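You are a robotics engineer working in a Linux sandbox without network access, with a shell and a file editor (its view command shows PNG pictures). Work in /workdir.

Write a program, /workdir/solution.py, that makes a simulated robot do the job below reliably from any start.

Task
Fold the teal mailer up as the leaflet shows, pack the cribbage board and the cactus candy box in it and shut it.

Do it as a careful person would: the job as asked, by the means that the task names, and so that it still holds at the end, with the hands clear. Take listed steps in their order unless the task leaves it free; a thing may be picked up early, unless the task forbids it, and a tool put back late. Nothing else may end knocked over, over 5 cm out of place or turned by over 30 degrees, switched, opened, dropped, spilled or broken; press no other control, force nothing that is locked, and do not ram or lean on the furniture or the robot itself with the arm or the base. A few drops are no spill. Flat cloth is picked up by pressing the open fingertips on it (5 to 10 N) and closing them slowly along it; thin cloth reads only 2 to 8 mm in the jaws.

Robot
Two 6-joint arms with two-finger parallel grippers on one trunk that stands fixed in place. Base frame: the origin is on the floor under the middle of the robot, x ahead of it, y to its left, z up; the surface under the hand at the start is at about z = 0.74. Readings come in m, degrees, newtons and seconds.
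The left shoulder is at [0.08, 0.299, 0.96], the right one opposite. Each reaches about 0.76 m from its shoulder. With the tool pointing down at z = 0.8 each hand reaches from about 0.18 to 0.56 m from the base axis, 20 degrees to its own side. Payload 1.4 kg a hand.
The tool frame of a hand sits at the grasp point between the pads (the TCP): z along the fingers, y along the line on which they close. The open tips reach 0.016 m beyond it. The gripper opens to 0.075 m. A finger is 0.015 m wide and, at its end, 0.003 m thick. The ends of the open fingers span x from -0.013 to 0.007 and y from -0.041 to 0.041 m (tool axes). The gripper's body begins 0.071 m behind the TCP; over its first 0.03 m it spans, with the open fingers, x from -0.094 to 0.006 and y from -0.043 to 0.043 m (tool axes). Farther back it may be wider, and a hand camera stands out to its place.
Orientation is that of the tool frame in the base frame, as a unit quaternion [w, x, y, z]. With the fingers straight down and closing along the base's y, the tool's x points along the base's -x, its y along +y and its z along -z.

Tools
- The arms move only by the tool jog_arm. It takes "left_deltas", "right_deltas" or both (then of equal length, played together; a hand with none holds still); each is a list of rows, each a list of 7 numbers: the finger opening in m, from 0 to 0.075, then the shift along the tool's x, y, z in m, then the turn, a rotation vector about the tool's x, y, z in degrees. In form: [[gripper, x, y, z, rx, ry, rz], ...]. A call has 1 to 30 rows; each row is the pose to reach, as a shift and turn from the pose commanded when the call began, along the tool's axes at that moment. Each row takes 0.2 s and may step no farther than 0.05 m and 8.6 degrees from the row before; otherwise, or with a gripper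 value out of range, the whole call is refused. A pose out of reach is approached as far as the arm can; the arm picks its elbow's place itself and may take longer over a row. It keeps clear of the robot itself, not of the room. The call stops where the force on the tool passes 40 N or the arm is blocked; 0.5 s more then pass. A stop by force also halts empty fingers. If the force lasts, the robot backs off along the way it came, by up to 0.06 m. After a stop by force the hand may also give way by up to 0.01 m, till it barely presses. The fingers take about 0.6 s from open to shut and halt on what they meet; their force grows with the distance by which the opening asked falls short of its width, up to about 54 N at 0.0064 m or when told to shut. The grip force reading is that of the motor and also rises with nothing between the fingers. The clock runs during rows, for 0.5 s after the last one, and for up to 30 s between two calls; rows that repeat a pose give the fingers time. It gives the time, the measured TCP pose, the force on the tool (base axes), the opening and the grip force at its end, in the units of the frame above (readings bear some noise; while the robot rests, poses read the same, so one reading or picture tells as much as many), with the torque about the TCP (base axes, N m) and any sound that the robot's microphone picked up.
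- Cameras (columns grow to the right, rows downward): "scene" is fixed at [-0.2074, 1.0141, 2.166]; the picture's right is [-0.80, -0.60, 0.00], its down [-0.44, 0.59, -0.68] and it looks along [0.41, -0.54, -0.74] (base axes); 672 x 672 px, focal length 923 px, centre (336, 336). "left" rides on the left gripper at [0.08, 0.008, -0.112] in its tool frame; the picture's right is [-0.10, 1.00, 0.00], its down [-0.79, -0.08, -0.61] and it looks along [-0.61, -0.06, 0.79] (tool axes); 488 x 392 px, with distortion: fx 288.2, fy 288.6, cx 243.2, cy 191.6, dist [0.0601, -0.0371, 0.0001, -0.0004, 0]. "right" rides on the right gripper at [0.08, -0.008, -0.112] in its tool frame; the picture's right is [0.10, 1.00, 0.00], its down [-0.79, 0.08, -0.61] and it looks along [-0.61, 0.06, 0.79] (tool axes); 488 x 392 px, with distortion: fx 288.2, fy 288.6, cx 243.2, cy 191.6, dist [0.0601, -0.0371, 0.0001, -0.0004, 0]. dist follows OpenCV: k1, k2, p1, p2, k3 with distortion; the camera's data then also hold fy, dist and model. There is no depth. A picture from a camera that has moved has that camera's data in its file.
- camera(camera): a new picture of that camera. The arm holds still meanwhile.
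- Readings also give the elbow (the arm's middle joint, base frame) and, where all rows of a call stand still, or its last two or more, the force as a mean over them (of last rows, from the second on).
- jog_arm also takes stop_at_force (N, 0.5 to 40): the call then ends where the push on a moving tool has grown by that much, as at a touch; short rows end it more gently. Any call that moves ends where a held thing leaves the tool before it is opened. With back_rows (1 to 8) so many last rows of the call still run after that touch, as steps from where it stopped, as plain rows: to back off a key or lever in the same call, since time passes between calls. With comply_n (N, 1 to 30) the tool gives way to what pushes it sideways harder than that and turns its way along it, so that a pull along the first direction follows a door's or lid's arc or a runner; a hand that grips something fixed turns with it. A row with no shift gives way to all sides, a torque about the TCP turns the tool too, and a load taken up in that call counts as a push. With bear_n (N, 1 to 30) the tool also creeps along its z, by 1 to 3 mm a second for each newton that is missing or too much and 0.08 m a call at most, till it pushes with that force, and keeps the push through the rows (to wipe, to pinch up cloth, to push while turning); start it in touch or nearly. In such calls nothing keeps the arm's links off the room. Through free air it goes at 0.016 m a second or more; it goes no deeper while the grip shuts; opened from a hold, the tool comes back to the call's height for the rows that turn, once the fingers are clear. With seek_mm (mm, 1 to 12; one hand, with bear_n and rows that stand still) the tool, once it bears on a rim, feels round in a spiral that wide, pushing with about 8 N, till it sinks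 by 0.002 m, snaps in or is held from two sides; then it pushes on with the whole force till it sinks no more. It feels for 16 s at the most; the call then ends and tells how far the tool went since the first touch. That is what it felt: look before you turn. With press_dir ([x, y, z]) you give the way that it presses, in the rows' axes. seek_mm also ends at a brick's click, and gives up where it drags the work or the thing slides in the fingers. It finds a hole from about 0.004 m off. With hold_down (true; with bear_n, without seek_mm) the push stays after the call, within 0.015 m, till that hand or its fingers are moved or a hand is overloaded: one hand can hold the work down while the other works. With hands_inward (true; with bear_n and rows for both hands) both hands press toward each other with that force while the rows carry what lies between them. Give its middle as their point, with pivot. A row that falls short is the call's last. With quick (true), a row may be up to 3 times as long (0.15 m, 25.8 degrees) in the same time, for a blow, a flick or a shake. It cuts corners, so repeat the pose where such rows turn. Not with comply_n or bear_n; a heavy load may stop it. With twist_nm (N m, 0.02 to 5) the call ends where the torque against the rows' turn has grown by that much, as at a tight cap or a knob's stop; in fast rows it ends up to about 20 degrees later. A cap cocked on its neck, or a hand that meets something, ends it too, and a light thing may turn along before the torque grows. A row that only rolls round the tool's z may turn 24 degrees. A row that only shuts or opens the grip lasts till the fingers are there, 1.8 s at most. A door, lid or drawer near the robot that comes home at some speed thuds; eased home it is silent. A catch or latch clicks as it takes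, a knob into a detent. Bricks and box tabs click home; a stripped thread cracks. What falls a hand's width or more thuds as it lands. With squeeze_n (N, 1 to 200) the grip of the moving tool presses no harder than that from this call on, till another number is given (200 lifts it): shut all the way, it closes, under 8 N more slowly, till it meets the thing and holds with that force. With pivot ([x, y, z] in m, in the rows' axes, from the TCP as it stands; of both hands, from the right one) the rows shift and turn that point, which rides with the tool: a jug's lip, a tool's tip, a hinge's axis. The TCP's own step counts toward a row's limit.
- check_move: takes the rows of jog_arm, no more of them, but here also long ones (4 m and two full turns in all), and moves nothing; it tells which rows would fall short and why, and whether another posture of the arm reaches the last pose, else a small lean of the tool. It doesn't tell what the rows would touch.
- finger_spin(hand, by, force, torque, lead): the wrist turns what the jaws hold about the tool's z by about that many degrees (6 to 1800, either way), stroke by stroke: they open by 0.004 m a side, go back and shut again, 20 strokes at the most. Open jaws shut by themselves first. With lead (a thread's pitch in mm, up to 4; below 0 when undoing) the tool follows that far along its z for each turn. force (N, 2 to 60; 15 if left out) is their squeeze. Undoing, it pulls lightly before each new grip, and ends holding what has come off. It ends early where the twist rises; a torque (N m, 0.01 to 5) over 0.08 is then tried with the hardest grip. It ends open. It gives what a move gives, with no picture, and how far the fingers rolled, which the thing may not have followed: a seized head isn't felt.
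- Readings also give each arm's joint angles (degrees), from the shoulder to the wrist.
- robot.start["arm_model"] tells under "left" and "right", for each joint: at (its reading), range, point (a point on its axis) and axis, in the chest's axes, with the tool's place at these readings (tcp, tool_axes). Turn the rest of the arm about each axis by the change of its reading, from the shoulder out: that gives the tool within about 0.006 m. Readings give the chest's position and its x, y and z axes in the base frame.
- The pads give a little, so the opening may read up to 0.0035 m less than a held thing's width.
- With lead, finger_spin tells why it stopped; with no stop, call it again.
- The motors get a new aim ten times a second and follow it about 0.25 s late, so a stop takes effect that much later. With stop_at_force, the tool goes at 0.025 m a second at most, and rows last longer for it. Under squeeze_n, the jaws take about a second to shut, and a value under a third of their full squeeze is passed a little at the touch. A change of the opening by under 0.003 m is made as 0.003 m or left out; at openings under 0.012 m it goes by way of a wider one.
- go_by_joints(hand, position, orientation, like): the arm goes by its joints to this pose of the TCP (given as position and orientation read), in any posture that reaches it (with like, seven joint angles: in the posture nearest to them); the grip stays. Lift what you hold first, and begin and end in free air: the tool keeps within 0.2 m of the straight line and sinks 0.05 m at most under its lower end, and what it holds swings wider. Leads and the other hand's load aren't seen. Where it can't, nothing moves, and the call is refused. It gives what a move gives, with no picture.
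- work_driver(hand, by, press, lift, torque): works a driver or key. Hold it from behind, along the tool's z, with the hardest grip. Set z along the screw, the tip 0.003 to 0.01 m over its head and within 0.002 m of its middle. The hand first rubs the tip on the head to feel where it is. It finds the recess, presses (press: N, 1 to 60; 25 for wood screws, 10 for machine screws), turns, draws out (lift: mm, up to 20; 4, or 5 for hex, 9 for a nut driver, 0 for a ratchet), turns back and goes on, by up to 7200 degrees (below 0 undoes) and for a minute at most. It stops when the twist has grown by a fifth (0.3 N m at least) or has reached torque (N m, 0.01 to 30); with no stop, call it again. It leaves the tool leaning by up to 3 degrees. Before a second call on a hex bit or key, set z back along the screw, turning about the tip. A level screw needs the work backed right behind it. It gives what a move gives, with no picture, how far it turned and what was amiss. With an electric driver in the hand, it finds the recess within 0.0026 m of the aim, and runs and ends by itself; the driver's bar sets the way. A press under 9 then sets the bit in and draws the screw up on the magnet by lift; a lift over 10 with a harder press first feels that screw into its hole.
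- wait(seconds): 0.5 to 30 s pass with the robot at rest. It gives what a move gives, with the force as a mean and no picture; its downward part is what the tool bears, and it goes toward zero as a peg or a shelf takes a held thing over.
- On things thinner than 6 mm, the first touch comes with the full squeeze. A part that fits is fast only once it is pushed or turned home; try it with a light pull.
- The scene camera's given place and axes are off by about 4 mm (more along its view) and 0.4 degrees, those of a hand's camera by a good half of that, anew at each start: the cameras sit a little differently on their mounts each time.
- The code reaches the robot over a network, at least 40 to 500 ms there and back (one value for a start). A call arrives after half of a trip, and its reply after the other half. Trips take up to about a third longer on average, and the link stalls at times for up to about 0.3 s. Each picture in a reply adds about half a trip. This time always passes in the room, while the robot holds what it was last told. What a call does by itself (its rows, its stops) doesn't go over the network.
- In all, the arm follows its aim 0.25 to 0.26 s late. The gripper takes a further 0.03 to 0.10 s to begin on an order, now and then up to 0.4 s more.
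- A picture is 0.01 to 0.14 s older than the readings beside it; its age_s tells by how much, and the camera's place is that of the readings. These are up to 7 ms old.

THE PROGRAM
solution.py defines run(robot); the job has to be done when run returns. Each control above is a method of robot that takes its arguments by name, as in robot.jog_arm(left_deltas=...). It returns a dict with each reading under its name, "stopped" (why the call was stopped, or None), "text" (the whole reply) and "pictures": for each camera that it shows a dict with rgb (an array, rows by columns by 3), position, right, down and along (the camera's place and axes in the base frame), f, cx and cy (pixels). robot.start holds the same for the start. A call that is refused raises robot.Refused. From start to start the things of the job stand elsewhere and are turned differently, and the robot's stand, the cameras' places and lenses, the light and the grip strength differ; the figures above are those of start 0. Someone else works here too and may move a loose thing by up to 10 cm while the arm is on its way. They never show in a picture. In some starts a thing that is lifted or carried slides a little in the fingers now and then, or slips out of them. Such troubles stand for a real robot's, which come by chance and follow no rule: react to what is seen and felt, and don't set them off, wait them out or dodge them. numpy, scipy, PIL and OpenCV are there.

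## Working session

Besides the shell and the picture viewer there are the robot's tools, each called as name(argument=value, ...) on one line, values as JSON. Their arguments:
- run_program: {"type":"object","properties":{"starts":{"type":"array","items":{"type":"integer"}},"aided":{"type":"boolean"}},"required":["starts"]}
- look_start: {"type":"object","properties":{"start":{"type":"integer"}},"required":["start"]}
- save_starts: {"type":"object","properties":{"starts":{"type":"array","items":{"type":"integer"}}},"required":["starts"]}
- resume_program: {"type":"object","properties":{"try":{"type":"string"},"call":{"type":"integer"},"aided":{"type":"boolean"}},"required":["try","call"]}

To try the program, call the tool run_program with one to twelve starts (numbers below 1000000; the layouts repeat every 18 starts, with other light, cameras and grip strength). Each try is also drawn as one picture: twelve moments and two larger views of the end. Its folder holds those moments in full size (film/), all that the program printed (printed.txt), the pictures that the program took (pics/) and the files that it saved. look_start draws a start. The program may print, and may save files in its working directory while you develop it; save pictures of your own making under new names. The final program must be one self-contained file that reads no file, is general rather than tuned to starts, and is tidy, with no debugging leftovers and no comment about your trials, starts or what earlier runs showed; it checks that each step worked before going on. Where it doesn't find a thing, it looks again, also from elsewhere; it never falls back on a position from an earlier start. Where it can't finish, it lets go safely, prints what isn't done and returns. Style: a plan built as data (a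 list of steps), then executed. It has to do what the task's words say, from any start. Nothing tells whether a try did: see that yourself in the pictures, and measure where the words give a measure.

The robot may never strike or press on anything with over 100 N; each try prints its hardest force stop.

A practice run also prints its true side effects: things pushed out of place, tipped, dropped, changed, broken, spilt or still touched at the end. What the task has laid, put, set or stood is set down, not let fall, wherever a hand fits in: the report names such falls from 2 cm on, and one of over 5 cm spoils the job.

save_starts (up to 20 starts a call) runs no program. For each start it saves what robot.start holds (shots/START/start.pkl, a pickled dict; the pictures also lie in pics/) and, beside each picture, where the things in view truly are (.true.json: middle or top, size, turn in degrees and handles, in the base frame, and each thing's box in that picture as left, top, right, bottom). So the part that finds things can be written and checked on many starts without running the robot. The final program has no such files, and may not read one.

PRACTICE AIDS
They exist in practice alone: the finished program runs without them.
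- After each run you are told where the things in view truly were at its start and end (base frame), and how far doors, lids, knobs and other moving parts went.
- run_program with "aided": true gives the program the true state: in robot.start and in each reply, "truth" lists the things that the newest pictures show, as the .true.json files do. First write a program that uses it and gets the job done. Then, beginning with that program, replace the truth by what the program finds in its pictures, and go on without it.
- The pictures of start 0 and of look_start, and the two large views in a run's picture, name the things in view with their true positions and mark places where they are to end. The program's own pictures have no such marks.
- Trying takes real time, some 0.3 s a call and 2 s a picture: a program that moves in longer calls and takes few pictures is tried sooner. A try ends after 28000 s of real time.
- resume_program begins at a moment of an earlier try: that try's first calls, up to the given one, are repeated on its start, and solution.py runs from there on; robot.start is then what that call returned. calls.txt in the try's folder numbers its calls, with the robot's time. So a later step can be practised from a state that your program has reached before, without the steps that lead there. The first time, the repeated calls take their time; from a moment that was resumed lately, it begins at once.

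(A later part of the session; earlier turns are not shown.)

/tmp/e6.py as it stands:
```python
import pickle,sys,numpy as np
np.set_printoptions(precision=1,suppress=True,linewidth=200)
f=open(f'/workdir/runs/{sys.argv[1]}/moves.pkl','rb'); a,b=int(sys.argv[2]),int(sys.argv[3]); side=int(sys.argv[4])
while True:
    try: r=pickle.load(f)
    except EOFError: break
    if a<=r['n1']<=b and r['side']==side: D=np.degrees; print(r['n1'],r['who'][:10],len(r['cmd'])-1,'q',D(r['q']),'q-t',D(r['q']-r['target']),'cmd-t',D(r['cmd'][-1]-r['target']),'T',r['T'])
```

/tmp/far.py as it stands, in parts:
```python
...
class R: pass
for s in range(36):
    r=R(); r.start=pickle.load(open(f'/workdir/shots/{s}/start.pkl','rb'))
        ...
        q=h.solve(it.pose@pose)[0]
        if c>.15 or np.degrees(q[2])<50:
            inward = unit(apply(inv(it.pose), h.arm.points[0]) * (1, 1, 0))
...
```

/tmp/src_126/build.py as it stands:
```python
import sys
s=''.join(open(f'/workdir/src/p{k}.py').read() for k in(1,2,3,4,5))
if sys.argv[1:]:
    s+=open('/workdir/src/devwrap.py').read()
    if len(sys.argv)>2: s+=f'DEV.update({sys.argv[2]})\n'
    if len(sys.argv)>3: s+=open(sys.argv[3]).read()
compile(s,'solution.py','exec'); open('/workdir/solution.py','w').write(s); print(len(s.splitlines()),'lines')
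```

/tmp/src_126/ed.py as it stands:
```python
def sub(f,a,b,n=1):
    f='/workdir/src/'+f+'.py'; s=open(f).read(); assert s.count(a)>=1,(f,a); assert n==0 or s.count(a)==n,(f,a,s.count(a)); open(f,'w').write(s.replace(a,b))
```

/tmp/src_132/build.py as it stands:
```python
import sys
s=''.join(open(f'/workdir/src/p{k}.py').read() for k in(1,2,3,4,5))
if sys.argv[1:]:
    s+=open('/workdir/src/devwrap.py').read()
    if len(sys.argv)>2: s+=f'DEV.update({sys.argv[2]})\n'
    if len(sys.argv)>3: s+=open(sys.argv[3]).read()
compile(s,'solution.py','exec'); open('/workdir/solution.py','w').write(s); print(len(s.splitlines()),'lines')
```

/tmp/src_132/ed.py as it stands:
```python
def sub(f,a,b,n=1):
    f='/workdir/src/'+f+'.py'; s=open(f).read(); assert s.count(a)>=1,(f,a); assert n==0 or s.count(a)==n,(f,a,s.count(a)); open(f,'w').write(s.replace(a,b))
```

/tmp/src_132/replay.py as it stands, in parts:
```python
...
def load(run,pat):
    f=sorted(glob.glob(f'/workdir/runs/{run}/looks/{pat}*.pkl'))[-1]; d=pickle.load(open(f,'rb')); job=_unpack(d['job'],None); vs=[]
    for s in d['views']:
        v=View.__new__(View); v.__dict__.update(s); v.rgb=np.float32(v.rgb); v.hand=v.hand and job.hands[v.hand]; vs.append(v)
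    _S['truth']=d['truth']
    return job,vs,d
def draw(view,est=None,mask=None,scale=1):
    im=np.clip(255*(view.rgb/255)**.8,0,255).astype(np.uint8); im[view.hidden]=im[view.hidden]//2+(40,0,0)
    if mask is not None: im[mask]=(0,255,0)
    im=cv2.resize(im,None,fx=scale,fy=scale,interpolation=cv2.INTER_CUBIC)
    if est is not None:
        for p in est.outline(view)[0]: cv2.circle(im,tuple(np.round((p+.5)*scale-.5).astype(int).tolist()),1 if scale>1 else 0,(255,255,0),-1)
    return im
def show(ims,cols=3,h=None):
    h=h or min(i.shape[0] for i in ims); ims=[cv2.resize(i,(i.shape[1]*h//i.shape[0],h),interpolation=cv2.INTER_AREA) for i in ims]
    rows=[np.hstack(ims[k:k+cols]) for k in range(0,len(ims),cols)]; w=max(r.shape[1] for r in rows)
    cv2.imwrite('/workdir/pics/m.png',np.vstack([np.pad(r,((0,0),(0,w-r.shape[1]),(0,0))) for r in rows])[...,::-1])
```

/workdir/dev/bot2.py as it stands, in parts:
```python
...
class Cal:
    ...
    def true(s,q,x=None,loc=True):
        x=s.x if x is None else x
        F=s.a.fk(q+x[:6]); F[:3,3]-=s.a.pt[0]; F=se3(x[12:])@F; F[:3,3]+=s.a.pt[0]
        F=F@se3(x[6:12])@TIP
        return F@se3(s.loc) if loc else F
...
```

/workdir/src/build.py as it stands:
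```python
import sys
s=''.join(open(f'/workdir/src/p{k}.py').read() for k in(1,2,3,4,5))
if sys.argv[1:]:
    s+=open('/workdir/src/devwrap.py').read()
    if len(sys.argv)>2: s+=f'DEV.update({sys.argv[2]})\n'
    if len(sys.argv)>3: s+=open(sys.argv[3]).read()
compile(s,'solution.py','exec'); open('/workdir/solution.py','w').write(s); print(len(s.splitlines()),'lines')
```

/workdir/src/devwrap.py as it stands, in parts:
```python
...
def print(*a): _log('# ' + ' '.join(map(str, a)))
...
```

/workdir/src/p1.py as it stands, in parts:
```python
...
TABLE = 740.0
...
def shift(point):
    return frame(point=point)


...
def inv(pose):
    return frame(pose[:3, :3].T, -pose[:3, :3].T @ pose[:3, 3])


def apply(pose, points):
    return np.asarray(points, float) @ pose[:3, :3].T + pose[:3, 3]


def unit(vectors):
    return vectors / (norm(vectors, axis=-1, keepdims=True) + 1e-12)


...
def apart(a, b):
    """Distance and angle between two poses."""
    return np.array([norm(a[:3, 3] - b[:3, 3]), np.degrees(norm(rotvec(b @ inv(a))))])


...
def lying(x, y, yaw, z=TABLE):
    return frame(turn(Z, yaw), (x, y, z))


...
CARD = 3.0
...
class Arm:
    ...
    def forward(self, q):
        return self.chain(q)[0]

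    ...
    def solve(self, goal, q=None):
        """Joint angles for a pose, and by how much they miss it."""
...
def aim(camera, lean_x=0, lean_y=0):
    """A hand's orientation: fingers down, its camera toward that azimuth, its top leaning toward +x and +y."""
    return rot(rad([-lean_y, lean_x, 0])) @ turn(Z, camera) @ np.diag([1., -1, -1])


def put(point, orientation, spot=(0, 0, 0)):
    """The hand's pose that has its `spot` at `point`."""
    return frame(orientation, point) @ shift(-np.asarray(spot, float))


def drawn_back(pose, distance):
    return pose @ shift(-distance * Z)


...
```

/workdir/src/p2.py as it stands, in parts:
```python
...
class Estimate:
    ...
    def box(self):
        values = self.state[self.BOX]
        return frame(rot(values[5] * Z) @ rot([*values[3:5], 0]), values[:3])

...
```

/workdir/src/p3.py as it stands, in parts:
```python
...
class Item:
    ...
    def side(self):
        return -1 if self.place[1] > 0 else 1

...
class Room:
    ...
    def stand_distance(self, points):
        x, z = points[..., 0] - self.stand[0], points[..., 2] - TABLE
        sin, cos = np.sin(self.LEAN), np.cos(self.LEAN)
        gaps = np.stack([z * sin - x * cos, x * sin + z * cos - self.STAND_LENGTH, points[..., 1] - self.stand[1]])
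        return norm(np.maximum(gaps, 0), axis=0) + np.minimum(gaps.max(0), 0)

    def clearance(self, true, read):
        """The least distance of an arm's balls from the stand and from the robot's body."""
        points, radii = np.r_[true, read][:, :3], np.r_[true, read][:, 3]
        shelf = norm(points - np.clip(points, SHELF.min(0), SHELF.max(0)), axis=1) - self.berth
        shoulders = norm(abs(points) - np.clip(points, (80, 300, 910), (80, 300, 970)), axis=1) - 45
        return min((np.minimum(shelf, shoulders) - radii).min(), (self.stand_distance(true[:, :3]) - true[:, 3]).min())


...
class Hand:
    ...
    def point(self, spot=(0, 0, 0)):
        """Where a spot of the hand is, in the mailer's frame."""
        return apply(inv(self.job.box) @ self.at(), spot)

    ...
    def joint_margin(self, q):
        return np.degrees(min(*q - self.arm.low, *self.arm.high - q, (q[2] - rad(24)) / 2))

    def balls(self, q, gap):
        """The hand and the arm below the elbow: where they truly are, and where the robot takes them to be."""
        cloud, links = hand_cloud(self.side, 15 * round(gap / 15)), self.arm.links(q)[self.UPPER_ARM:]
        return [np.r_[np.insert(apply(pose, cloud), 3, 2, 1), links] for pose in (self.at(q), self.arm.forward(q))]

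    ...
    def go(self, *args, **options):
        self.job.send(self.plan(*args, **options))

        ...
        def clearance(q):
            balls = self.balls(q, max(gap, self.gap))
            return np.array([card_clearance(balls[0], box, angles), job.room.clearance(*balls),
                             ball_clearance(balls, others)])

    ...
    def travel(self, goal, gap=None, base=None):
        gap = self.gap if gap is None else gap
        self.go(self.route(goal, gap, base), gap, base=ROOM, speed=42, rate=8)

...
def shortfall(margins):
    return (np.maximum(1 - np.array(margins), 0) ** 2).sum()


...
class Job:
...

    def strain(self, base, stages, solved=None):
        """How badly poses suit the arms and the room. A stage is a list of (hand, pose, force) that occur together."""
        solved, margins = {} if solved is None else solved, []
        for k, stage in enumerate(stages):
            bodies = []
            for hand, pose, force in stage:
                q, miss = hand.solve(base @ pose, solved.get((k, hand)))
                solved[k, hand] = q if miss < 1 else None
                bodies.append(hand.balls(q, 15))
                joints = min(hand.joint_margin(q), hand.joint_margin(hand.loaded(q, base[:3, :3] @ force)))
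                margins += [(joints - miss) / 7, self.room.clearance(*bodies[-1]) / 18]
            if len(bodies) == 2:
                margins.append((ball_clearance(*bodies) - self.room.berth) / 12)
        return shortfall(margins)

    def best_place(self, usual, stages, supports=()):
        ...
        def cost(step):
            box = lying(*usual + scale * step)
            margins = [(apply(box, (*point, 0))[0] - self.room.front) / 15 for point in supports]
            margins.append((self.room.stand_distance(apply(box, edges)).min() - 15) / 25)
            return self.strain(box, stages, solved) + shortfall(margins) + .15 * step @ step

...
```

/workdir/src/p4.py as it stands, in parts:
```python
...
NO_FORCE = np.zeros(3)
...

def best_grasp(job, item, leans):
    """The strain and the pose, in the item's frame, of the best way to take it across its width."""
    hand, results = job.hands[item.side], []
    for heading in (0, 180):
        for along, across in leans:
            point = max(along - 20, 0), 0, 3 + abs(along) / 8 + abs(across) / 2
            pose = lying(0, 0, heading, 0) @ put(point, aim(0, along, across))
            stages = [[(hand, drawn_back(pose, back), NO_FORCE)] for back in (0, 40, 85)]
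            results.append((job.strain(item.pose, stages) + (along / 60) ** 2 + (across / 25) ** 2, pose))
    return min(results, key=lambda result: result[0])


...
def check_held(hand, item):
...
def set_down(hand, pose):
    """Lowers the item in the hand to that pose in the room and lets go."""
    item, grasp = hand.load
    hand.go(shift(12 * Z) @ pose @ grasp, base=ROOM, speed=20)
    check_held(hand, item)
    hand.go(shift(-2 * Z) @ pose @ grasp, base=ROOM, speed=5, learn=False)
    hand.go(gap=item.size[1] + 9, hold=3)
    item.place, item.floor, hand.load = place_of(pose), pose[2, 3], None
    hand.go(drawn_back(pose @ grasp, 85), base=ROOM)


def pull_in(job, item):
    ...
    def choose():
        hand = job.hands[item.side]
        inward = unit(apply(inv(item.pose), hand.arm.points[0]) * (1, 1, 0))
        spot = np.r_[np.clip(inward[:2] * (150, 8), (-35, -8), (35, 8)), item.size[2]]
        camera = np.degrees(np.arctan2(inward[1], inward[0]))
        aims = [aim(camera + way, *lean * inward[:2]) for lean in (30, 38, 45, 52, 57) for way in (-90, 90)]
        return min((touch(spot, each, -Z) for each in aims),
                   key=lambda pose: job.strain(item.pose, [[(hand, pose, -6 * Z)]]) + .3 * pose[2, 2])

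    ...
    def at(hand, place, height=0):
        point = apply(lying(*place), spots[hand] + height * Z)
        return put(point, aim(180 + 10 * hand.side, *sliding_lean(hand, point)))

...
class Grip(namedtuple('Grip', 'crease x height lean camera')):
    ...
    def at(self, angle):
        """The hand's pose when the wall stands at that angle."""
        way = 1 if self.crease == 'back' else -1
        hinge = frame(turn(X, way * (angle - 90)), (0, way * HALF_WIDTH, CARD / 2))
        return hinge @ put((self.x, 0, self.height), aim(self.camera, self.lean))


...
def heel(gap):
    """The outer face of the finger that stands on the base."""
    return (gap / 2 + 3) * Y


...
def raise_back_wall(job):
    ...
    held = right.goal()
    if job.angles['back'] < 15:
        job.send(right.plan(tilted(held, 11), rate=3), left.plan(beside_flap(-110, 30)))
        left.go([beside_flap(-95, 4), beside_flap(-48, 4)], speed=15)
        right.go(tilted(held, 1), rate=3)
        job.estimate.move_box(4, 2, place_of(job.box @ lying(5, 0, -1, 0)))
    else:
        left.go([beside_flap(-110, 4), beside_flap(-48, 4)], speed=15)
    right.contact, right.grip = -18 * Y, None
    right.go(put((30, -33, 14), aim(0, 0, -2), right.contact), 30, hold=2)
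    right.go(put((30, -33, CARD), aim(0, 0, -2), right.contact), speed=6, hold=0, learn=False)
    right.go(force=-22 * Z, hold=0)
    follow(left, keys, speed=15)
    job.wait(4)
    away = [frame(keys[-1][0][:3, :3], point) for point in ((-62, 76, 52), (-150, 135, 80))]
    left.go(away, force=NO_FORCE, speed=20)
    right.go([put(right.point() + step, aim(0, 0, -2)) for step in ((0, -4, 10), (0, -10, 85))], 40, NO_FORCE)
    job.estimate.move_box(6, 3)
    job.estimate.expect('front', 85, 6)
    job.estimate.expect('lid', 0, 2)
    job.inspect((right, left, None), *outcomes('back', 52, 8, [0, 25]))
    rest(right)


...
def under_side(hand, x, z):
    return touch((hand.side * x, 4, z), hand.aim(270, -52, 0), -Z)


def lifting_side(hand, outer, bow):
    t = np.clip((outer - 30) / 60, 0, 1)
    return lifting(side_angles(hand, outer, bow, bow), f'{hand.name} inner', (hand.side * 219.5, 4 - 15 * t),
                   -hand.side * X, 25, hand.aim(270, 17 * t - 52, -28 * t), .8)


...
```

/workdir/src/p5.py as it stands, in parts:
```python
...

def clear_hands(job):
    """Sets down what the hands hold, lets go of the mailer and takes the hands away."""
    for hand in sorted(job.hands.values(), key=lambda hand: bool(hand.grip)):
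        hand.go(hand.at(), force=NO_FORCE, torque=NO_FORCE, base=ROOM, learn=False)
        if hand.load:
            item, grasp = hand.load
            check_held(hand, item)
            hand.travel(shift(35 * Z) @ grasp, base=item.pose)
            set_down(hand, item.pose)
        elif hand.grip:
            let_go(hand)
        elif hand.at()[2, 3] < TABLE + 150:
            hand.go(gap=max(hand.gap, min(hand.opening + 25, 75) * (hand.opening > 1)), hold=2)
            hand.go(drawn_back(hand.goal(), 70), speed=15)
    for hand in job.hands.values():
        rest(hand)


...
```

```bash
cd /workdir; for d in runs/1[1-3]*_start*; do [ -f $d/log.txt ] || continue; grep -A1 "^ *! .*passed its limit" $d/log.txt | grep -E "^ *[0-9]+ " | sed "s/^/$(basename $d) /" | cut -c1-130; done; ls runs/138_start104; sed -n 322,326p runs/138_start104/calls.txt | cut -c1-400
```

```text
110_start8   172 pinch_front_wall:1717 |l[-29 -73 3] e[0 0 0] F[0 -0 0] g59.7/0 
111_start12   175 pinch_front_wall:1718 |l[-23 -71 2] e[0 0 0] F[-1 -1 0] g67.0/0 
115_start21   117 slide_blank:1516 |l[-168 123 0] e[0 0 0] F[0 0 -0] |r[50 -49 5] e[0 0 0] F[-1 0 0] M[351 105 -65 0] 
115_start23   143 slide_blank:1516 |l[-204 -56 5] e[0 0 0] F[-0 -0 1] |r[102 18 6] e[0 0 0] F[0 -0 2] M[396 102 -84 0] 
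116_start22   168 pinch_front_wall:1722 |l[-29 -73 2] e[0 0 0] F[0 -1 0] g60.7/1 fr=32
116_start22   219 raise_front_wall:1734 |l[-27 -74 4] e[0 0 0] F[0 0 2] g45.5/1 fr=46
116_start25   105 pinch_flat_wall:1708 |l[-27 -68 2] e[0 0 0] F[-1 1 1] g69.6/0 
116_start28   79 slide_blank:1508 |l[267 95 6] e[0 0 0] F[-0 -0 -1] |r[-25 96 6] e[0 0 0] F[-1 -0 1] M[430 89 -17 0] 
123_start32   127 slide_blank:1510 |l[-234 -57 3] e[0 0 0] F[0 0 0] |r[71 47 6] e[0 0 0] F[2 0 -1] M[424 81 -98 0] 
123_start47   119 slide_blank:1510 |l[-217 -33 3] e[0 0 0] F[-0 -1 -1] |r[91 46 5] e[0 0 0] F[0 -1 1] M[405 34 -90 0] 
123_start47   219 pinch_front_wall:1724 |l[-29 -78 3] e[0 0 0] F[-1 1 0] g73.1/0 M[396 61 -69 0] 
125_start61   184 pinch_front_wall:1726 |l[-29 -76 2] e[0 0 0] F[0 0 -0] g65.6/0 
132_start103   64 set_down:1368 |l[-456 175 24] e[0 0 0] F[-1 -1 8] top-13 g51.5/0 
132_start64   239 raise_front_wall:1781 |l[-26 -69 4] e[0 0 0] F[1 -1 1] g26.3/2 M[367 108 -67 0] fr=69
138_start103   26 pick_up:1350 |l[-141 348 4] e[0 0 0] F[-1 -2 5] g59.4/0 
138_start103   344 pinch_front_wall:1765 |l[-28 -76 2] e[0 0 0] F[1 -2 3] g65.0/2 
138_start104   324 pinch_front_wall:1765 |l[-23 -72 3] e[0 0 0] F[0 -1 -0] g67.3/0 
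calls.txt
film
film.png
log.txt
looks
moves.pkl
pics
printed.txt
solution.py
322 286.1 s jog_arm
323 286.2 s check_move
324 287.0 s jog_arm
325 287.1 s check_move
326 288.1 s jog_arm
```

```bash
cd /workdir; W=170 ./lg 138_start116 626 700
```

```text
628 LOOK rls 348/404 l[1 -2 1] r[0 -5 0] box[372 -26 -82] err[-2 3 0] fr=88 ba=71 rfe=87 rbe=87
  inspect rfe88>87 348/404 | rfe60>87 348/404 | rfe30>30 328/424 | rfe0>-1 352/460
630 rest |r[272 -119 188] e[2 0 -1] F[-1 0 -1] 
== roll the right side wall over | call 630 t=801 real=599 cpu=188 chk=80 | box[372 -26 -82] err[-2 3 0] fr=88 ba=71 rfe=87 rbe=87
  place [380 50 -88] usual (380, 50, -88) strain 0.00
632 carry |l[-39 -54 2] e[-2 4 0] F[0 0 1] g2.1/58 
634 carry |l[-114 -36 2] e[3 0 0] F[3 1 1] g2.1/58 M[376 39 -89 1] 
635 LOOK l BAD 45/94 l[0 0 0] box[380 50 -88] err[4 11 1] fr=90 ba=71 rfe=87 rbe=87
637 LOOK lrs 275/361 l[-3 1 0] r[-4 -1 0] box[374 43 -89] err[-2 4 0] fr=87 ba=70 rfe=87 rbe=87 rw=3
639 let_go |l[-42 -53 1] e[1 0 0] F[1 0 0] g2.1/58 
641 let_go |l[-42 -53 1] e[1 0 0] F[0 1 -2] g30.0/0 fr=85
643 let_go |l[-81 -52 58] e[0 1 -2] F[0 0 0] g30.0/0 
644 LOOK l 76/111 l[3 -1 0] box[374 46 -90] err[-1 5 0] fr=86 ba=70 rfe=88 rbe=87 rw=2
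  LEAFLET [3 1 0] between 491 and 646
646 rest |l[-265 -86 155] e[0 2 2] F[-1 0 0] g30.0/0 
648 take_hold |l[-142 85 91] e[0 1 2] F[-1 0 0] g30.0/0 
649 LOOK l 75/78 l[-2 3 -2] box[373 45 -89] err[-2 4 1] fr=85 ba=70 rbe=87 rw=3
651 take_hold |l[-134 79 76] e[0 -1 -1] F[0 1 -1] g30.0/0 
653 take_hold |l[-109 62 38] e[0 1 1] F[-1 0 0] g30.0/0 
655 take_hold |l[-109 60 37] e[0 -1 0] F[-1 1 -1] g30.0/0 
657 take_hold |l[-108 59 37] e[1 -1 -1] F[-1 2 0] g2.1/58 ba=76
  place [385 52 -90] usual (380, 50, -88) strain 0.00
659 carry |l[-39 50 -1] e[1 -1 -1] F[0 0 2] g2.1/58 
661 carry |l[-47 56 -1] e[0 -9 -1] F[1 1 3] g2.1/58 M[382 43 -86 1] ba=88 lbe=-4
662 LOOK l 51/60 l[1 9 1] box[385 49 -86] err[3 6 0] fr=85 ba=90 lbe=1(-4) rbe=87 rw=3
664 station |l[-40 47 -1] e[-2 -8 -2] F[0 0 8] g2.1/58 
666 raise_flat_side |r[246 4 62] e[-2 0 -1] F[-1 -1 0] 
667 LOOK r 178/217 r[2 9 -3] box[380 49 -87] err[-2 6 -1] fr=84 ba=87 lbe=1(-4) rbe=87 rw=2
  ! {'stopped': 'stopped in row 4 (right hand): the arm was blocked; the commanded pose is now the measured one', 'stopped in row 4 (right hand)': 'the arm was blocked; t
669 raise_flat_side |l[-110 55 40] e[0 0 0] F[-1 0 3] g2.1/58 |r[240 8 33] e[0 0 0] F[-1 0 -1] M[384 43 -86 5] 
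TROUBLE a move was stopped: stopped in row 4 (right hand): the arm was blocked; the commanded pose is now the measured one
#   a move was stopped: stopped in row 4 (right hand): the arm was blocked; the commanded pose is now the measured one
671 clear_hands |r[240 8 33] e[0 0 0] F[1 -1 0] 
673 clear_hands |r[240 8 33] e[0 0 0] F[0 0 0] 
675 clear_hands |r[292 7 74] e[-3 0 -3] F[-1 0 -1] 
677 clear_hands |l[-110 55 40] e[0 0 0] F[0 1 1] g2.1/58 
679 let_go |l[-111 54 39] e[-1 0 -1] F[0 1 0] g30.0/0 M[384 45 -85 0] ba=81 lbe=-1
  LEAFLET [3 0 0] between 646 and 681
681 let_go |l[-149 57 96] e[1 -2 -1] F[0 0 -1] g30.0/0 
683 rest |l[-264 -74 189] e[3 1 0] F[0 0 -1] g30.0/0 
685 rest |r[355 -112 189] e[2 0 0] F[1 1 1] 
688 LOOK lrs 460/501 l[-3 4 0] r[-5 -8 1] box[381 48 -85] err[-3 3 0] fr=83 ba=81 lw=2 rfe=87 rbe=87
  inspect  460/501 |  460/501 |  460/501 |  460/501
== roll the right side wall over | call 688 t=858 real=644 cpu=198 chk=87 | box[381 48 -85] err[-3 3 0] fr=83 ba=81 lw=2 rfe=87 rbe=87
  free strain 0.00
690 take_hold |l[-145 69 91] e[-4 3 -2] F[0 0 0] g30.0/0 
691 LOOK l 70/76 l[-1 1 1] box[381 48 -85] err[-3 3 0] fr=83 ba=81 lw=2 rfe=87 rbe=87
693 take_hold |l[-135 63 79] e[-1 -1 -2] F[-1 1 0] g30.0/0 
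695 take_hold |l[-112 53 37] e[-3 0 -1] F[0 0 0] g30.0/0 
697 take_hold |l[-109 52 37] e[0 -1 -2] F[0 -1 0] g30.0/0 
699 take_hold |l[-109 52 37] e[0 -2 -2] F[0 -1 1] g2.1/58 ba=86
  place [384 48 -90] usual (380, 50, -88) strain 0.00
```

```bash
cd /workdir; grep -m1 -A0 "stopped in row 4 (right hand): the arm was blocked" runs/138_start116/log.txt | cut -c1-900; ls runs/138_start116/looks | tr '\n' ' ' | cut -c1-1500; cat > /tmp/v.py <<'E'
exec(open('/workdir/src/replay.py').read())
job,vs,d=load('138_start116','688')
print(job.room.stand, job.room.front, job.room.berth)
print([t for t in d['truth'] if 'leaflet' in t['name']] if isinstance(d['truth'],list) else [v for k,v in d['truth'].items() if 'leaflet' in k])
job2,vs2,d2=load('138_start116','667')
show([draw(v) for v in vs[2:]+vs2],cols=2,h=600)
E
python3 /tmp/v.py
```

```text
    ! {'stopped': 'stopped in row 4 (right hand): the arm was blocked; the commanded pose is now the measured one', 'stopped in row 4 (right hand)': 'the arm was blocked; the commanded pose is now the measured one'}
017_itema.pkl 017_itemr.pkl 020_itemr.pkl 039_itemr.pkl 042_itema.pkl 061_itema.pkl 070_look.pkl 071_look.pkl 084_inspect.pkl 089_look.pkl 090_look.pkl 1006_look.pkl 1015_look.pkl 1020_itemr.pkl 1033_look.pkl 103_inspect.pkl 1044_look.pkl 1048_itemr.pkl 1051_itema.pkl 1064_look.pkl 1075_look.pkl 1079_itema.pkl 1082_look.pkl 108_look.pkl 1095_look.pkl 1100_look.pkl 1114_inspect.pkl 111_look.pkl 1121_look.pkl 1128_look.pkl 1133_look.pkl 1146_look.pkl 114_look.pkl 1151_look.pkl 1165_inspect.pkl 1172_look.pkl 1179_look.pkl 1184_look.pkl 1207_inspect.pkl 1210_look.pkl 1227_look.pkl 1239_inspect.pkl 138_inspect.pkl 141_look.pkl 165_inspect.pkl 187_inspect.pkl 209_inspect.pkl 231_inspect.pkl 253_inspect.pkl 256_look.pkl 269_look.pkl 280_inspect.pkl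 285_look.pkl 298_look.pkl 299_look.pkl 321_inspect.pkl 328_look.pkl 355_inspect.pkl 366_inspect.pkl 377_inspect.pkl 382_look.pkl 411_inspect.pkl 422_inspect.pkl 433_inspect.pkl 438_look.pkl 467_inspect.pkl 478_inspect.pkl 489_inspect.pkl 494_look.pkl 507_look.pkl 510_look.pkl 534_inspect.pkl 541_look.pkl 554_look.pkl 565_inspect.pkl 570_look.pkl 583_look.pkl 588_look.pkl 602_inspect.pkl 609_look.pkl 614_look.pkl 628_inspect.pkl 635_look.pkl 644_look.pkl 649_look.pkl 662_look.pkl 667_look.pkl 688_inspect.pkl 691_look.pkl 704_look.pkl 709_look.pkl 720_look.pkl 725_look.pkl 736_look.pkl 755_inspect.pkl 762_inspect.pkl 773_inspect.pkl 780_look.pkl 787_look.pkl 790_look.pkl 801_look.pkl 818_inspect.pkl 825_inspect.pkl 834_look.pkl 843_look.pkl
[ 490. -135.] 155 0
[{'name': 'mailer leaflet', 'centre': [0.578, -0.359, 0.873], 'size': [0.42, 0.193, 0.265], 'yaw': -95.0, 'tilt': 0, 'foot_top_z': [0.74, 1.005]}]
```

View /workdir/pics/m.png

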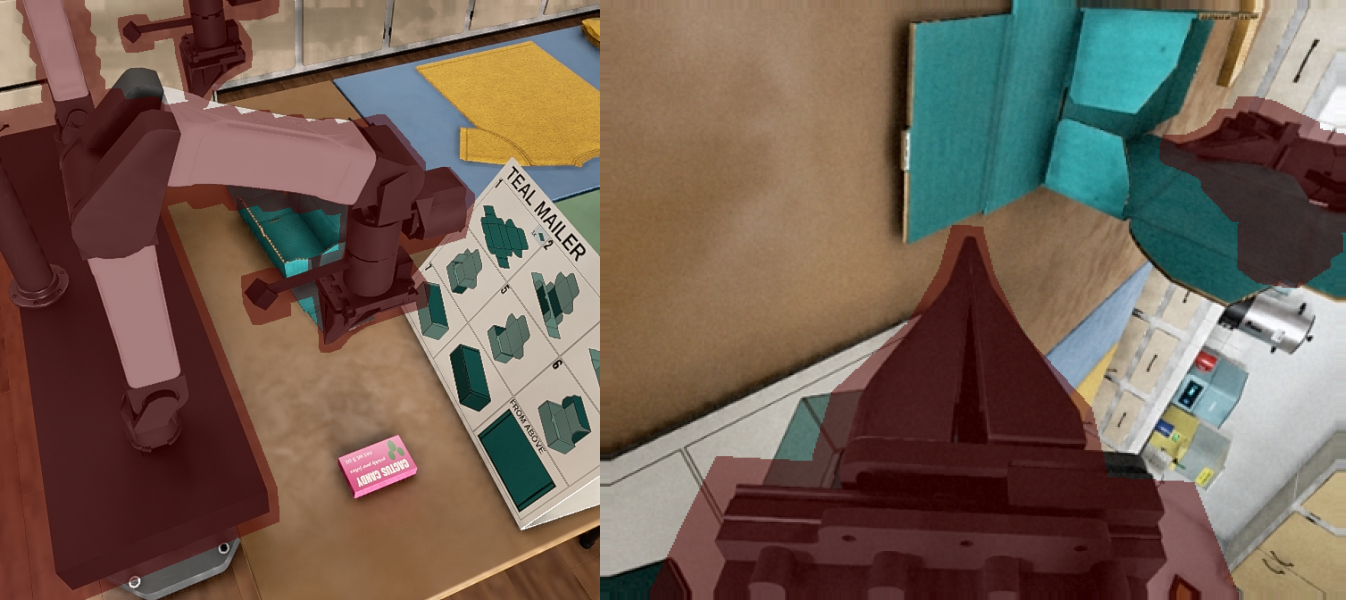

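```bash
cd /workdir; python3 /tmp/e6.py 138_start116 664 672 right; cat > /tmp/v.py <<'E'
exec(open('/workdir/src/replay.py').read())
job,vs,d=load('138_start116','667')
h=job.right
def rep(q,tag):
    b=h.balls(q,0); sd=job.room.stand_distance(b[0][:,:3])-b[0][:,3]; k=sd.argmin()
    print(tag,np.degrees(q).round(),'stand',sd.min().round(),k,len(sd),b[0][k].round(),'room',round(job.room.clearance(*b)),'table',(b[0][:,2]-b[0][:,3]).min().round()-TABLE)
rep(h.target,'now')
for x,z in((238,20),(235,4),(197,4)):
    rep(h.solve(job.box@under_side(h,x,z),h.target)[0],(x,z))
for o in (15,45,90): rep(h.solve(job.box@lifting_side(h,o,9)[0],h.target)[0],o)
print(np.degrees(h.arm.low).round(),np.degrees(h.arm.high).round())
E
python3 /tmp/v.py; grep -n "LEAFLET" runs/1[1-3]*_start*/log.txt | cut -c1-120; sed -n '/def links/,/^$/p;/^def hand_shape/,/^def hand_cloud/p' src/p1.py src/p2.py
```

```text
now [ -6.  47.  93.  50.  40. -13.] stand 19.0 341 342 [ 532. -347.  903.   40.] room 19 table 61.0
(238, 20) [ -4.  52.  95.  42.  40. -10.] stand -2.0 341 342 [ 532. -332.  865.   40.] room -2 table 21.0
(235, 4) [-4. 54. 96. 39. 40. -9.] stand -11.0 341 342 [ 532. -329.  850.   40.] room -11 table 5.0
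(197, 4) [  2.  52. 100.  30.  39.  -1.] stand -4.0 341 342 [ 529. -283.  860.   40.] room -4 table 5.0
15 [  3.  47. 100.  33.  39.   1.] stand 14.0 341 342 [ 529. -277.  890.   40.] room 14 table 33.0
45 [  9.  32. 112.  20.  44.  14.] stand 65.0 2 342 [ 490. -198.  858.    2.] room 65 table 80.0
90 [ 29.  14. 130.  -7.  72.  36.] stand 143.0 2 342 [ 445. -125.  927.    2.] room 77 table 109.0
[-148.  -88.   15.  -88.    2. -118.] [173. 118. 175.  88. 178. 118.]
runs/131_start100/log.txt:70:    LEAFLET [1 -39 6] between None and 484
runs/131_start100/log.txt:191:    LEAFLET [8 6 -1] between 484 and 629
runs/132_start62/log.txt:275:    LEAFLET [4 2 0] between 280 and 421
runs/132_start62/log.txt:343:    LEAFLET [7 0 -1] between 421 and 529
runs/138_start116/log.txt:437:    LEAFLET [3 1 0] between 491 and 646
runs/138_start116/log.txt:461:    LEAFLET [3 0 0] between 646 and 681
runs/138_start116/log.txt:576:    LEAFLET [9 1 0] between 688 and 859
    def links(self, q):
        """Upper arm, forearm and wrist as balls: rows of x, y, z, radius."""
        _, p, axes = self.chain(q)
        up = unit(np.cross(axes[2], p[3] - p[2]))
        motor = axes[4] * np.sign(axes[4] @ (p[4] - p[5]))
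        rods = ((p[1], p[2], 45, 8), (p[2] - 50 * up, p[3], 40, 9), (p[3] - 15 * axes[3], p[3] + 15 * axes[3], 42, 2),
                (p[4] + 15 * motor, p[4] + 35 * motor, 40, 2))
        return np.concatenate([np.insert(np.linspace(a, b, count), 3, radius, 1) for a, b, radius, count in rods])

def hand_shape(side, gap):
    """Fingers, rail, body and camera as convex pieces in the hand's frame."""
    sections = ((0, -7, 3), (-25, -20, 6), (-50, -48, 13), (-72, -92, 26), (-86, -92, 26))
    pieces = [np.concatenate([block((x, 7), (way * gap / 2, way * (gap / 2 + thick)), [z]) for z, x, thick in pair])
              for way in (-1, 1) for pair in zip(sections, sections[1:])]
    ring = 32 * np.exp(1j * np.arange(8) * np.pi / 4)
    body = np.array([(p.real - 44, p.imag, z) for p in ring for z in (-100, -215)])
    y = -8 * side
    return pieces + [block((-94, 6), (-43, 43), (-87, -108)), body, block((-20, 80), (y - 5, y + 5), (-130, -140)),
                     block((66, 98), (y - 15, y + 15), (-122, -152))]


@lru_cache(None)
def hand_cloud(side, gap):Traceback (most recent call last):
  File "/tmp/e6.py", line 3, in <module>
    f=open(f'/workdir/runs/{sys.argv[1]}/moves.pkl','rb'); a,b=int(sys.argv[2]),int(sys.argv[3]); side=int(sys.argv[4])
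                                                                                                       ~~~^^^^^^^^^^^^^
ValueError: invalid literal for int() with base 10: 'right'
```

```bash
cd /workdir; cat > /tmp/v.py <<'E'
exec(open('/workdir/src/replay.py').read())
for look in ('649','662','667'):
  job,vs,d=load('138_start116',look)
  h=job.right
  for place in ((385,52,-90),(380,49,-87),(380,60,-95)):
    q=h.solve(lying(*place)@under_side(h,238,4))[0]
    b=h.balls(q,0); sd=job.room.stand_distance(b[0][:,:3])-b[0][:,3]; k=sd.argmin()
    print(look,place,np.degrees(q).round(),'stand',sd.min().round(),b[0][k].round(),b[1][k].round(), (h.at(q)[:3,3]-h.arm.forward(q)[:3,3]).round())
E
python3 /tmp/v.py; grep -n "strain" src/devwrap.py | cut -c1-220
```

```text
649 (385, 52, -90) [ -4.  49. 107.  28.  39.  -4.] stand 16.0 [ 503. -335.  856.   40.] [ 503. -335.  856.   40.] [1. 2. 0.]
649 (380, 49, -87) [ -4.  52. 101.  35.  40.  -8.] stand 1.0 [ 518. -334.  851.   40.] [ 518. -334.  851.   40.] [1. 2. 1.]
649 (380, 60, -95) [ -4.  43. 120.  14.  39.   5.] stand 47.0 [ 449. -278.  766.    2.] [ 445. -284.  767.    2.] [ 0.  2. -1.]
662 (385, 52, -90) [ -5.  49. 106.  28.  39.  -4.] stand 15.0 [ 503. -335.  856.   40.] [ 503. -335.  856.   40.] [1. 2. 0.]
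662 (380, 49, -87) [ -4.  52. 100.  35.  40.  -8.] stand 1.0 [ 518. -334.  851.   40.] [ 518. -334.  851.   40.] [1. 2. 1.]
662 (380, 60, -95) [ -4.  43. 120.  14.  39.   5.] stand 47.0 [ 449. -278.  766.    2.] [ 445. -284.  767.    2.] [ 0.  2. -1.]
667 (385, 52, -90) [ -5.  49. 106.  28.  39.  -4.] stand 15.0 [ 503. -335.  856.   40.] [ 503. -335.  856.   40.] [1. 2. 0.]
667 (380, 49, -87) [ -4.  52. 100.  35.  40.  -8.] stand 1.0 [ 518. -334.  851.   40.] [ 518. -334.  851.   40.] [1. 2. 1.]
667 (380, 60, -95) [ -4.  43. 120.  14.  39.   5.] stand 47.0 [ 449. -278.  766.    2.] [ 445. -284.  767.    2.] [ 0.  3. -1.]
109:    if _caller().split(':')[0] != 'pinch_place': _log(f'    place {_f(p)} usual {usual} strain {job.strain(lying(*p), stages):.2f}')
114:    if not (job.left.grip or job.right.grip): _log(f'    free strain {job.strain(job.box, stages):.2f}')
```

```bash
cd /workdir; mkdir -p /tmp/src_138 && cp src/p*.py /tmp/src_138/; cat > /tmp/e.py <<'E'
exec(open('/workdir/src/ed.py').read())
sub('p4', """    right.contact, right.grip = -18 * Y, None
    right.go(put((30, -33, 14), aim(0, 0, -2), right.contact), 30, hold=2)
    right.go(put((30, -33, CARD), aim(0, 0, -2), right.contact), speed=6, hold=0, learn=False)
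""", """    right.contact, right.grip = -heel(44), None
    right.go(put((30, -26, 14), aim(0, 0, -3), right.contact), 44, hold=3)
    right.go(put((30, -26, CARD), aim(0, 0, -3), right.contact), speed=6, hold=0, learn=False)
""")
sub('p4', "right.go([put(right.point() + step, aim(0, 0, -2)) for step in ((0, -4, 10), (0, -10, 85))], 40, NO_FORCE)",
          "right.go([put(right.point() + step, aim(0, 0, -3)) for step in ((0, -4, 10), (0, -10, 85))], force=NO_FORCE)")
sub('p4', '''def best_grasp(job, item, leans):
    """The strain and the pose, in the item's frame, of the best way to take it across its width."""
    hand, results = job.hands[item.side], []
''', '''def toward_shoulder(job, item):
    """The level direction, in an item's frame, to the shoulder of the hand on its side."""
    return unit(apply(inv(item.pose), job.hands[item.side].arm.points[0]) * (1, 1, 0))


def best_grasp(job, item, leans):
    """The strain and the pose, in the item's frame, of the best way to take it by its width with reach to spare."""
    hand, farther, results = job.hands[item.side], shift(-25 * toward_shoulder(job, item)), []
''')
sub('p4', """            stages = [[(hand, drawn_back(pose, back), NO_FORCE)] for back in (0, 40, 85)]
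            results.append((job.strain(item.pose, stages) + (along / 60) ** 2 + (across / 25) ** 2, pose))
""", """            stages = [[(hand, drawn_back(pose, back), NO_FORCE)] for back in (0, 40, 85)]
            stretch = shortfall([hand.joint_margin(hand.solve(item.pose @ farther @ pose)[0]) / 7])
            results.append((job.strain(item.pose, stages) + stretch + (along / 60) ** 2 + (across / 25) ** 2, pose))
""")
sub('p4', """        hand = job.hands[item.side]
        inward = unit(apply(inv(item.pose), hand.arm.points[0]) * (1, 1, 0))
""", """        hand, inward = job.hands[item.side], toward_shoulder(job, item)
""")
sub('p5', '''def clear_hands(job):''', '''def put_back(hand):
    """Takes the item in a hand back to where it lay, unless it has not left that place."""
    item, grasp = hand.load
    if apart(hand.at(), item.pose @ grasp)[0] > 15:
        check_held(hand, item)
        hand.travel(shift(35 * Z) @ grasp, base=item.pose)
        set_down(hand, item.pose)
    hand.load = None


def clear_hands(job):''')
sub('p5', """            item, grasp = hand.load
            check_held(hand, item)
            hand.travel(shift(35 * Z) @ grasp, base=item.pose)
            set_down(hand, item.pose)
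        elif hand.grip:
""", """            put_back(hand)
        if hand.grip:
""")
sub('p3', '''    def clearance(self, true, read):
        """The least distance of an arm's balls from the stand and from the robot's body."""
''', '''    def clearance(self, true, read, spare=0):
        """The least distance of an arm's balls from the robot's body, and from the stand with some room to spare."""
''')
sub('p3', """        return min((np.minimum(shelf, shoulders) - radii).min(), (self.stand_distance(true[:, :3]) - true[:, 3]).min())
""", """        stand = self.stand_distance(true[:, :3]) - true[:, 3] - spare
        return min((np.minimum(shelf, shoulders) - radii).min(), stand.min())
""")
sub('p3', "def strain(self, base, stages, solved=None):", "def strain(self, base, stages, solved=None, spare=0):")
sub('p3', "self.room.clearance(*bodies[-1]) / 18]", "self.room.clearance(*bodies[-1], spare) / 18]")
sub('p3', "return self.strain(box, stages, solved) + shortfall(margins)", "return self.strain(box, stages, solved, 20) + shortfall(margins)")
E
python3 /tmp/e.py; sed -i 's/if c>.15 or np.degrees(q\[2\])<50/if c>.15 or np.degrees(q[2])<60/; s/range(36)/range(18)/' /tmp/far.py; python3 /tmp/far.py; grep -n "def solve" -A28 src/p1.py; grep -h "place .* usual" runs/138_start116/log.txt runs/132_start62/log.txt
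```

```text
0 cribb [697. 408. -89.] cost 3428.51 lean 14 elbow 15 | pull lean 30 elbow 48
1 cribb [611. 167. 176.] cost 0.17 lean 24 elbow 56 | pull lean 30 elbow 96
6 cribb [591. 437. -14.] cost 0.16 lean 24 elbow 62 | pull lean 30 elbow 102
7 cribb [ 625.  330. -161.] cost 0.19 lean 24 elbow 56 | pull lean 30 elbow 96
8 cribb [ 526.  346. -117.] cost 0.00 lean 0 elbow 60 | pull lean 30 elbow 121
9 cribb [681. 124. -23.] cost 0.49 lean 42 elbow 65 | pull lean 30 elbow 64
11 cribb [529. 264.  51.] cost 0.00 lean 0 elbow 58 | pull lean 30 elbow 121
13 cribb [ 692.  246. -132.] cost 365.81 lean 42 elbow 15 | pull lean 30 elbow 64
14 cribb [648. 306. -80.] cost 3.01 lean 14 elbow 41 | pull lean 30 elbow 80
15 cribb [577. 157.   6.] cost 0.16 lean 24 elbow 70 | pull lean 30 elbow 105
251:    def solve(self, goal, q=None):
252-        """Joint angles for a pose, and by how much they miss it."""
253-        if q is None:
254-            wrist = apply(goal, -186 * Z) - self.points[0]
255-            q = np.r_[np.arctan2(wrist[1], wrist[0]) * self.axes[0, 2], rad([35, 90, 50, 90, 0])]
256-        for _ in range(30):
257-            pose, jacobian = self.jacobian(q)
258-            error = np.r_[goal[:3, 3] - pose[:3, 3], rotvec(goal @ inv(pose))] * self.WEIGHT
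259-            jacobian *= self.WEIGHT[:, None]
260-            step = np.linalg.solve(jacobian.T @ jacobian + 10 * np.eye(6), jacobian.T @ error)
261-            last, q = q, np.clip(q + step * min(1, .4 / (abs(step).max() + 1e-12)), self.low, self.high)
262-            if abs(q - last).max() < 1e-4:
263-                break
264-        return q, norm(error)
265-
266-    def links(self, q):
267-        """Upper arm, forearm and wrist as balls: rows of x, y, z, radius."""
268-        _, p, axes = self.chain(q)
269-        up = unit(np.cross(axes[2], p[3] - p[2]))
270-        motor = axes[4] * np.sign(axes[4] @ (p[4] - p[5]))
271-        rods = ((p[1], p[2], 45, 8), (p[2] - 50 * up, p[3], 40, 9), (p[3] - 15 * axes[3], p[3] + 15 * axes[3], 42, 2),
272-                (p[4] + 15 * motor, p[4] + 35 * motor, 40, 2))
273-        return np.concatenate([np.insert(np.linspace(a, b, count), 3, radius, 1) for a, b, radius, count in rods])
274-
275-
276-def hand_shape(side, gap):
277-    """Fingers, rail, body and camera as convex pieces in the hand's frame."""
278-    sections = ((0, -7, 3), (-25, -20, 6), (-50, -48, 13), (-72, -92, 26), (-86, -92, 26))
279-    pieces = [np.concatenate([block((x, 7), (way * gap / 2, way * (gap / 2 + thick)), [z]) for z, x, thick in pair])
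    place [354 88 -64] usual (375, 60, -68) strain 0.00
    place [364 92 -67] usual (375, 60, -68) strain 0.00
    place [364 92 -67] usual (375, 60, -68) strain 0.00
    place [378 22 -89] usual (380, 20, -90) strain 0.00
    place [350 -40 -98] usual (350, -40, -98) strain 0.00
    place [372 -30 -83] usual (360, -30, -78) strain 0.01
    place [380 50 -88] usual (380, 50, -88) strain 0.00
    place [385 52 -90] usual (380, 50, -88) strain 0.00
    place [384 48 -90] usual (380, 50, -88) strain 0.00
    place [384 52 -91] usual (380, 50, -88) strain 0.00
    place [380 50 -92] usual (380, 50, -92) strain 0.00
    place [380 50 -92] usual (380, 50, -92) strain 0.00
    place [380 50 -100] usual (380, 50, -100) strain 0.00
    place [380 30 -95] usual (380, 30, -95) strain 0.00
    place [350 20 -90] usual (350, 20, -90) strain 0.00
    place [326 77 -112] usual (325, 79, -114) strain 0.00
    place [350 -82 -68] usual (335, -85, -64) strain 0.00
    place [335 -85 -64] usual (335, -85, -64) strain 0.00
    place [369 51 -92] usual (372, 50, -92) strain 0.00
    place [360 92 -66] usual (375, 60, -68) strain 0.00
    place [364 92 -67] usual (375, 60, -68) strain 0.00
    place [380 20 -90] usual (380, 20, -90) strain 0.00
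    place [350 -40 -98] usual (350, -40, -98) strain 0.00
    place [374 -29 -84] usual (360, -30, -78) strain 0.01
    place [350 20 -90] usual (350, 20, -90) strain 0.00
    place [375 50 -90] usual (375, 50, -90) strain 0.00
    place [350 20 -90] usual (350, 20, -90) strain 0.00
    place [380 50 -92] usual (380, 50, -92) strain 0.00
    place [380 50 -100] usual (380, 50, -100) strain 0.00
    place [380 30 -95] usual (380, 30, -95) strain 0.00
    place [350 20 -90] usual (350, 20, -90) strain 0.00
    place [331 78 -111] usual (325, 79, -114) strain 0.00
    place [350 20 -90] usual (350, 20, -90) strain 0.00
    place [335 -85 -64] usual (335, -85, -64) strain 0.00
    place [372 50 -92] usual (372, 50, -92) strain 0.00
```

```bash
cd /workdir; python3 src/build.py dev "halt=8"; awk 'length>120' src/p*.py
```

```text
2538 lines
```

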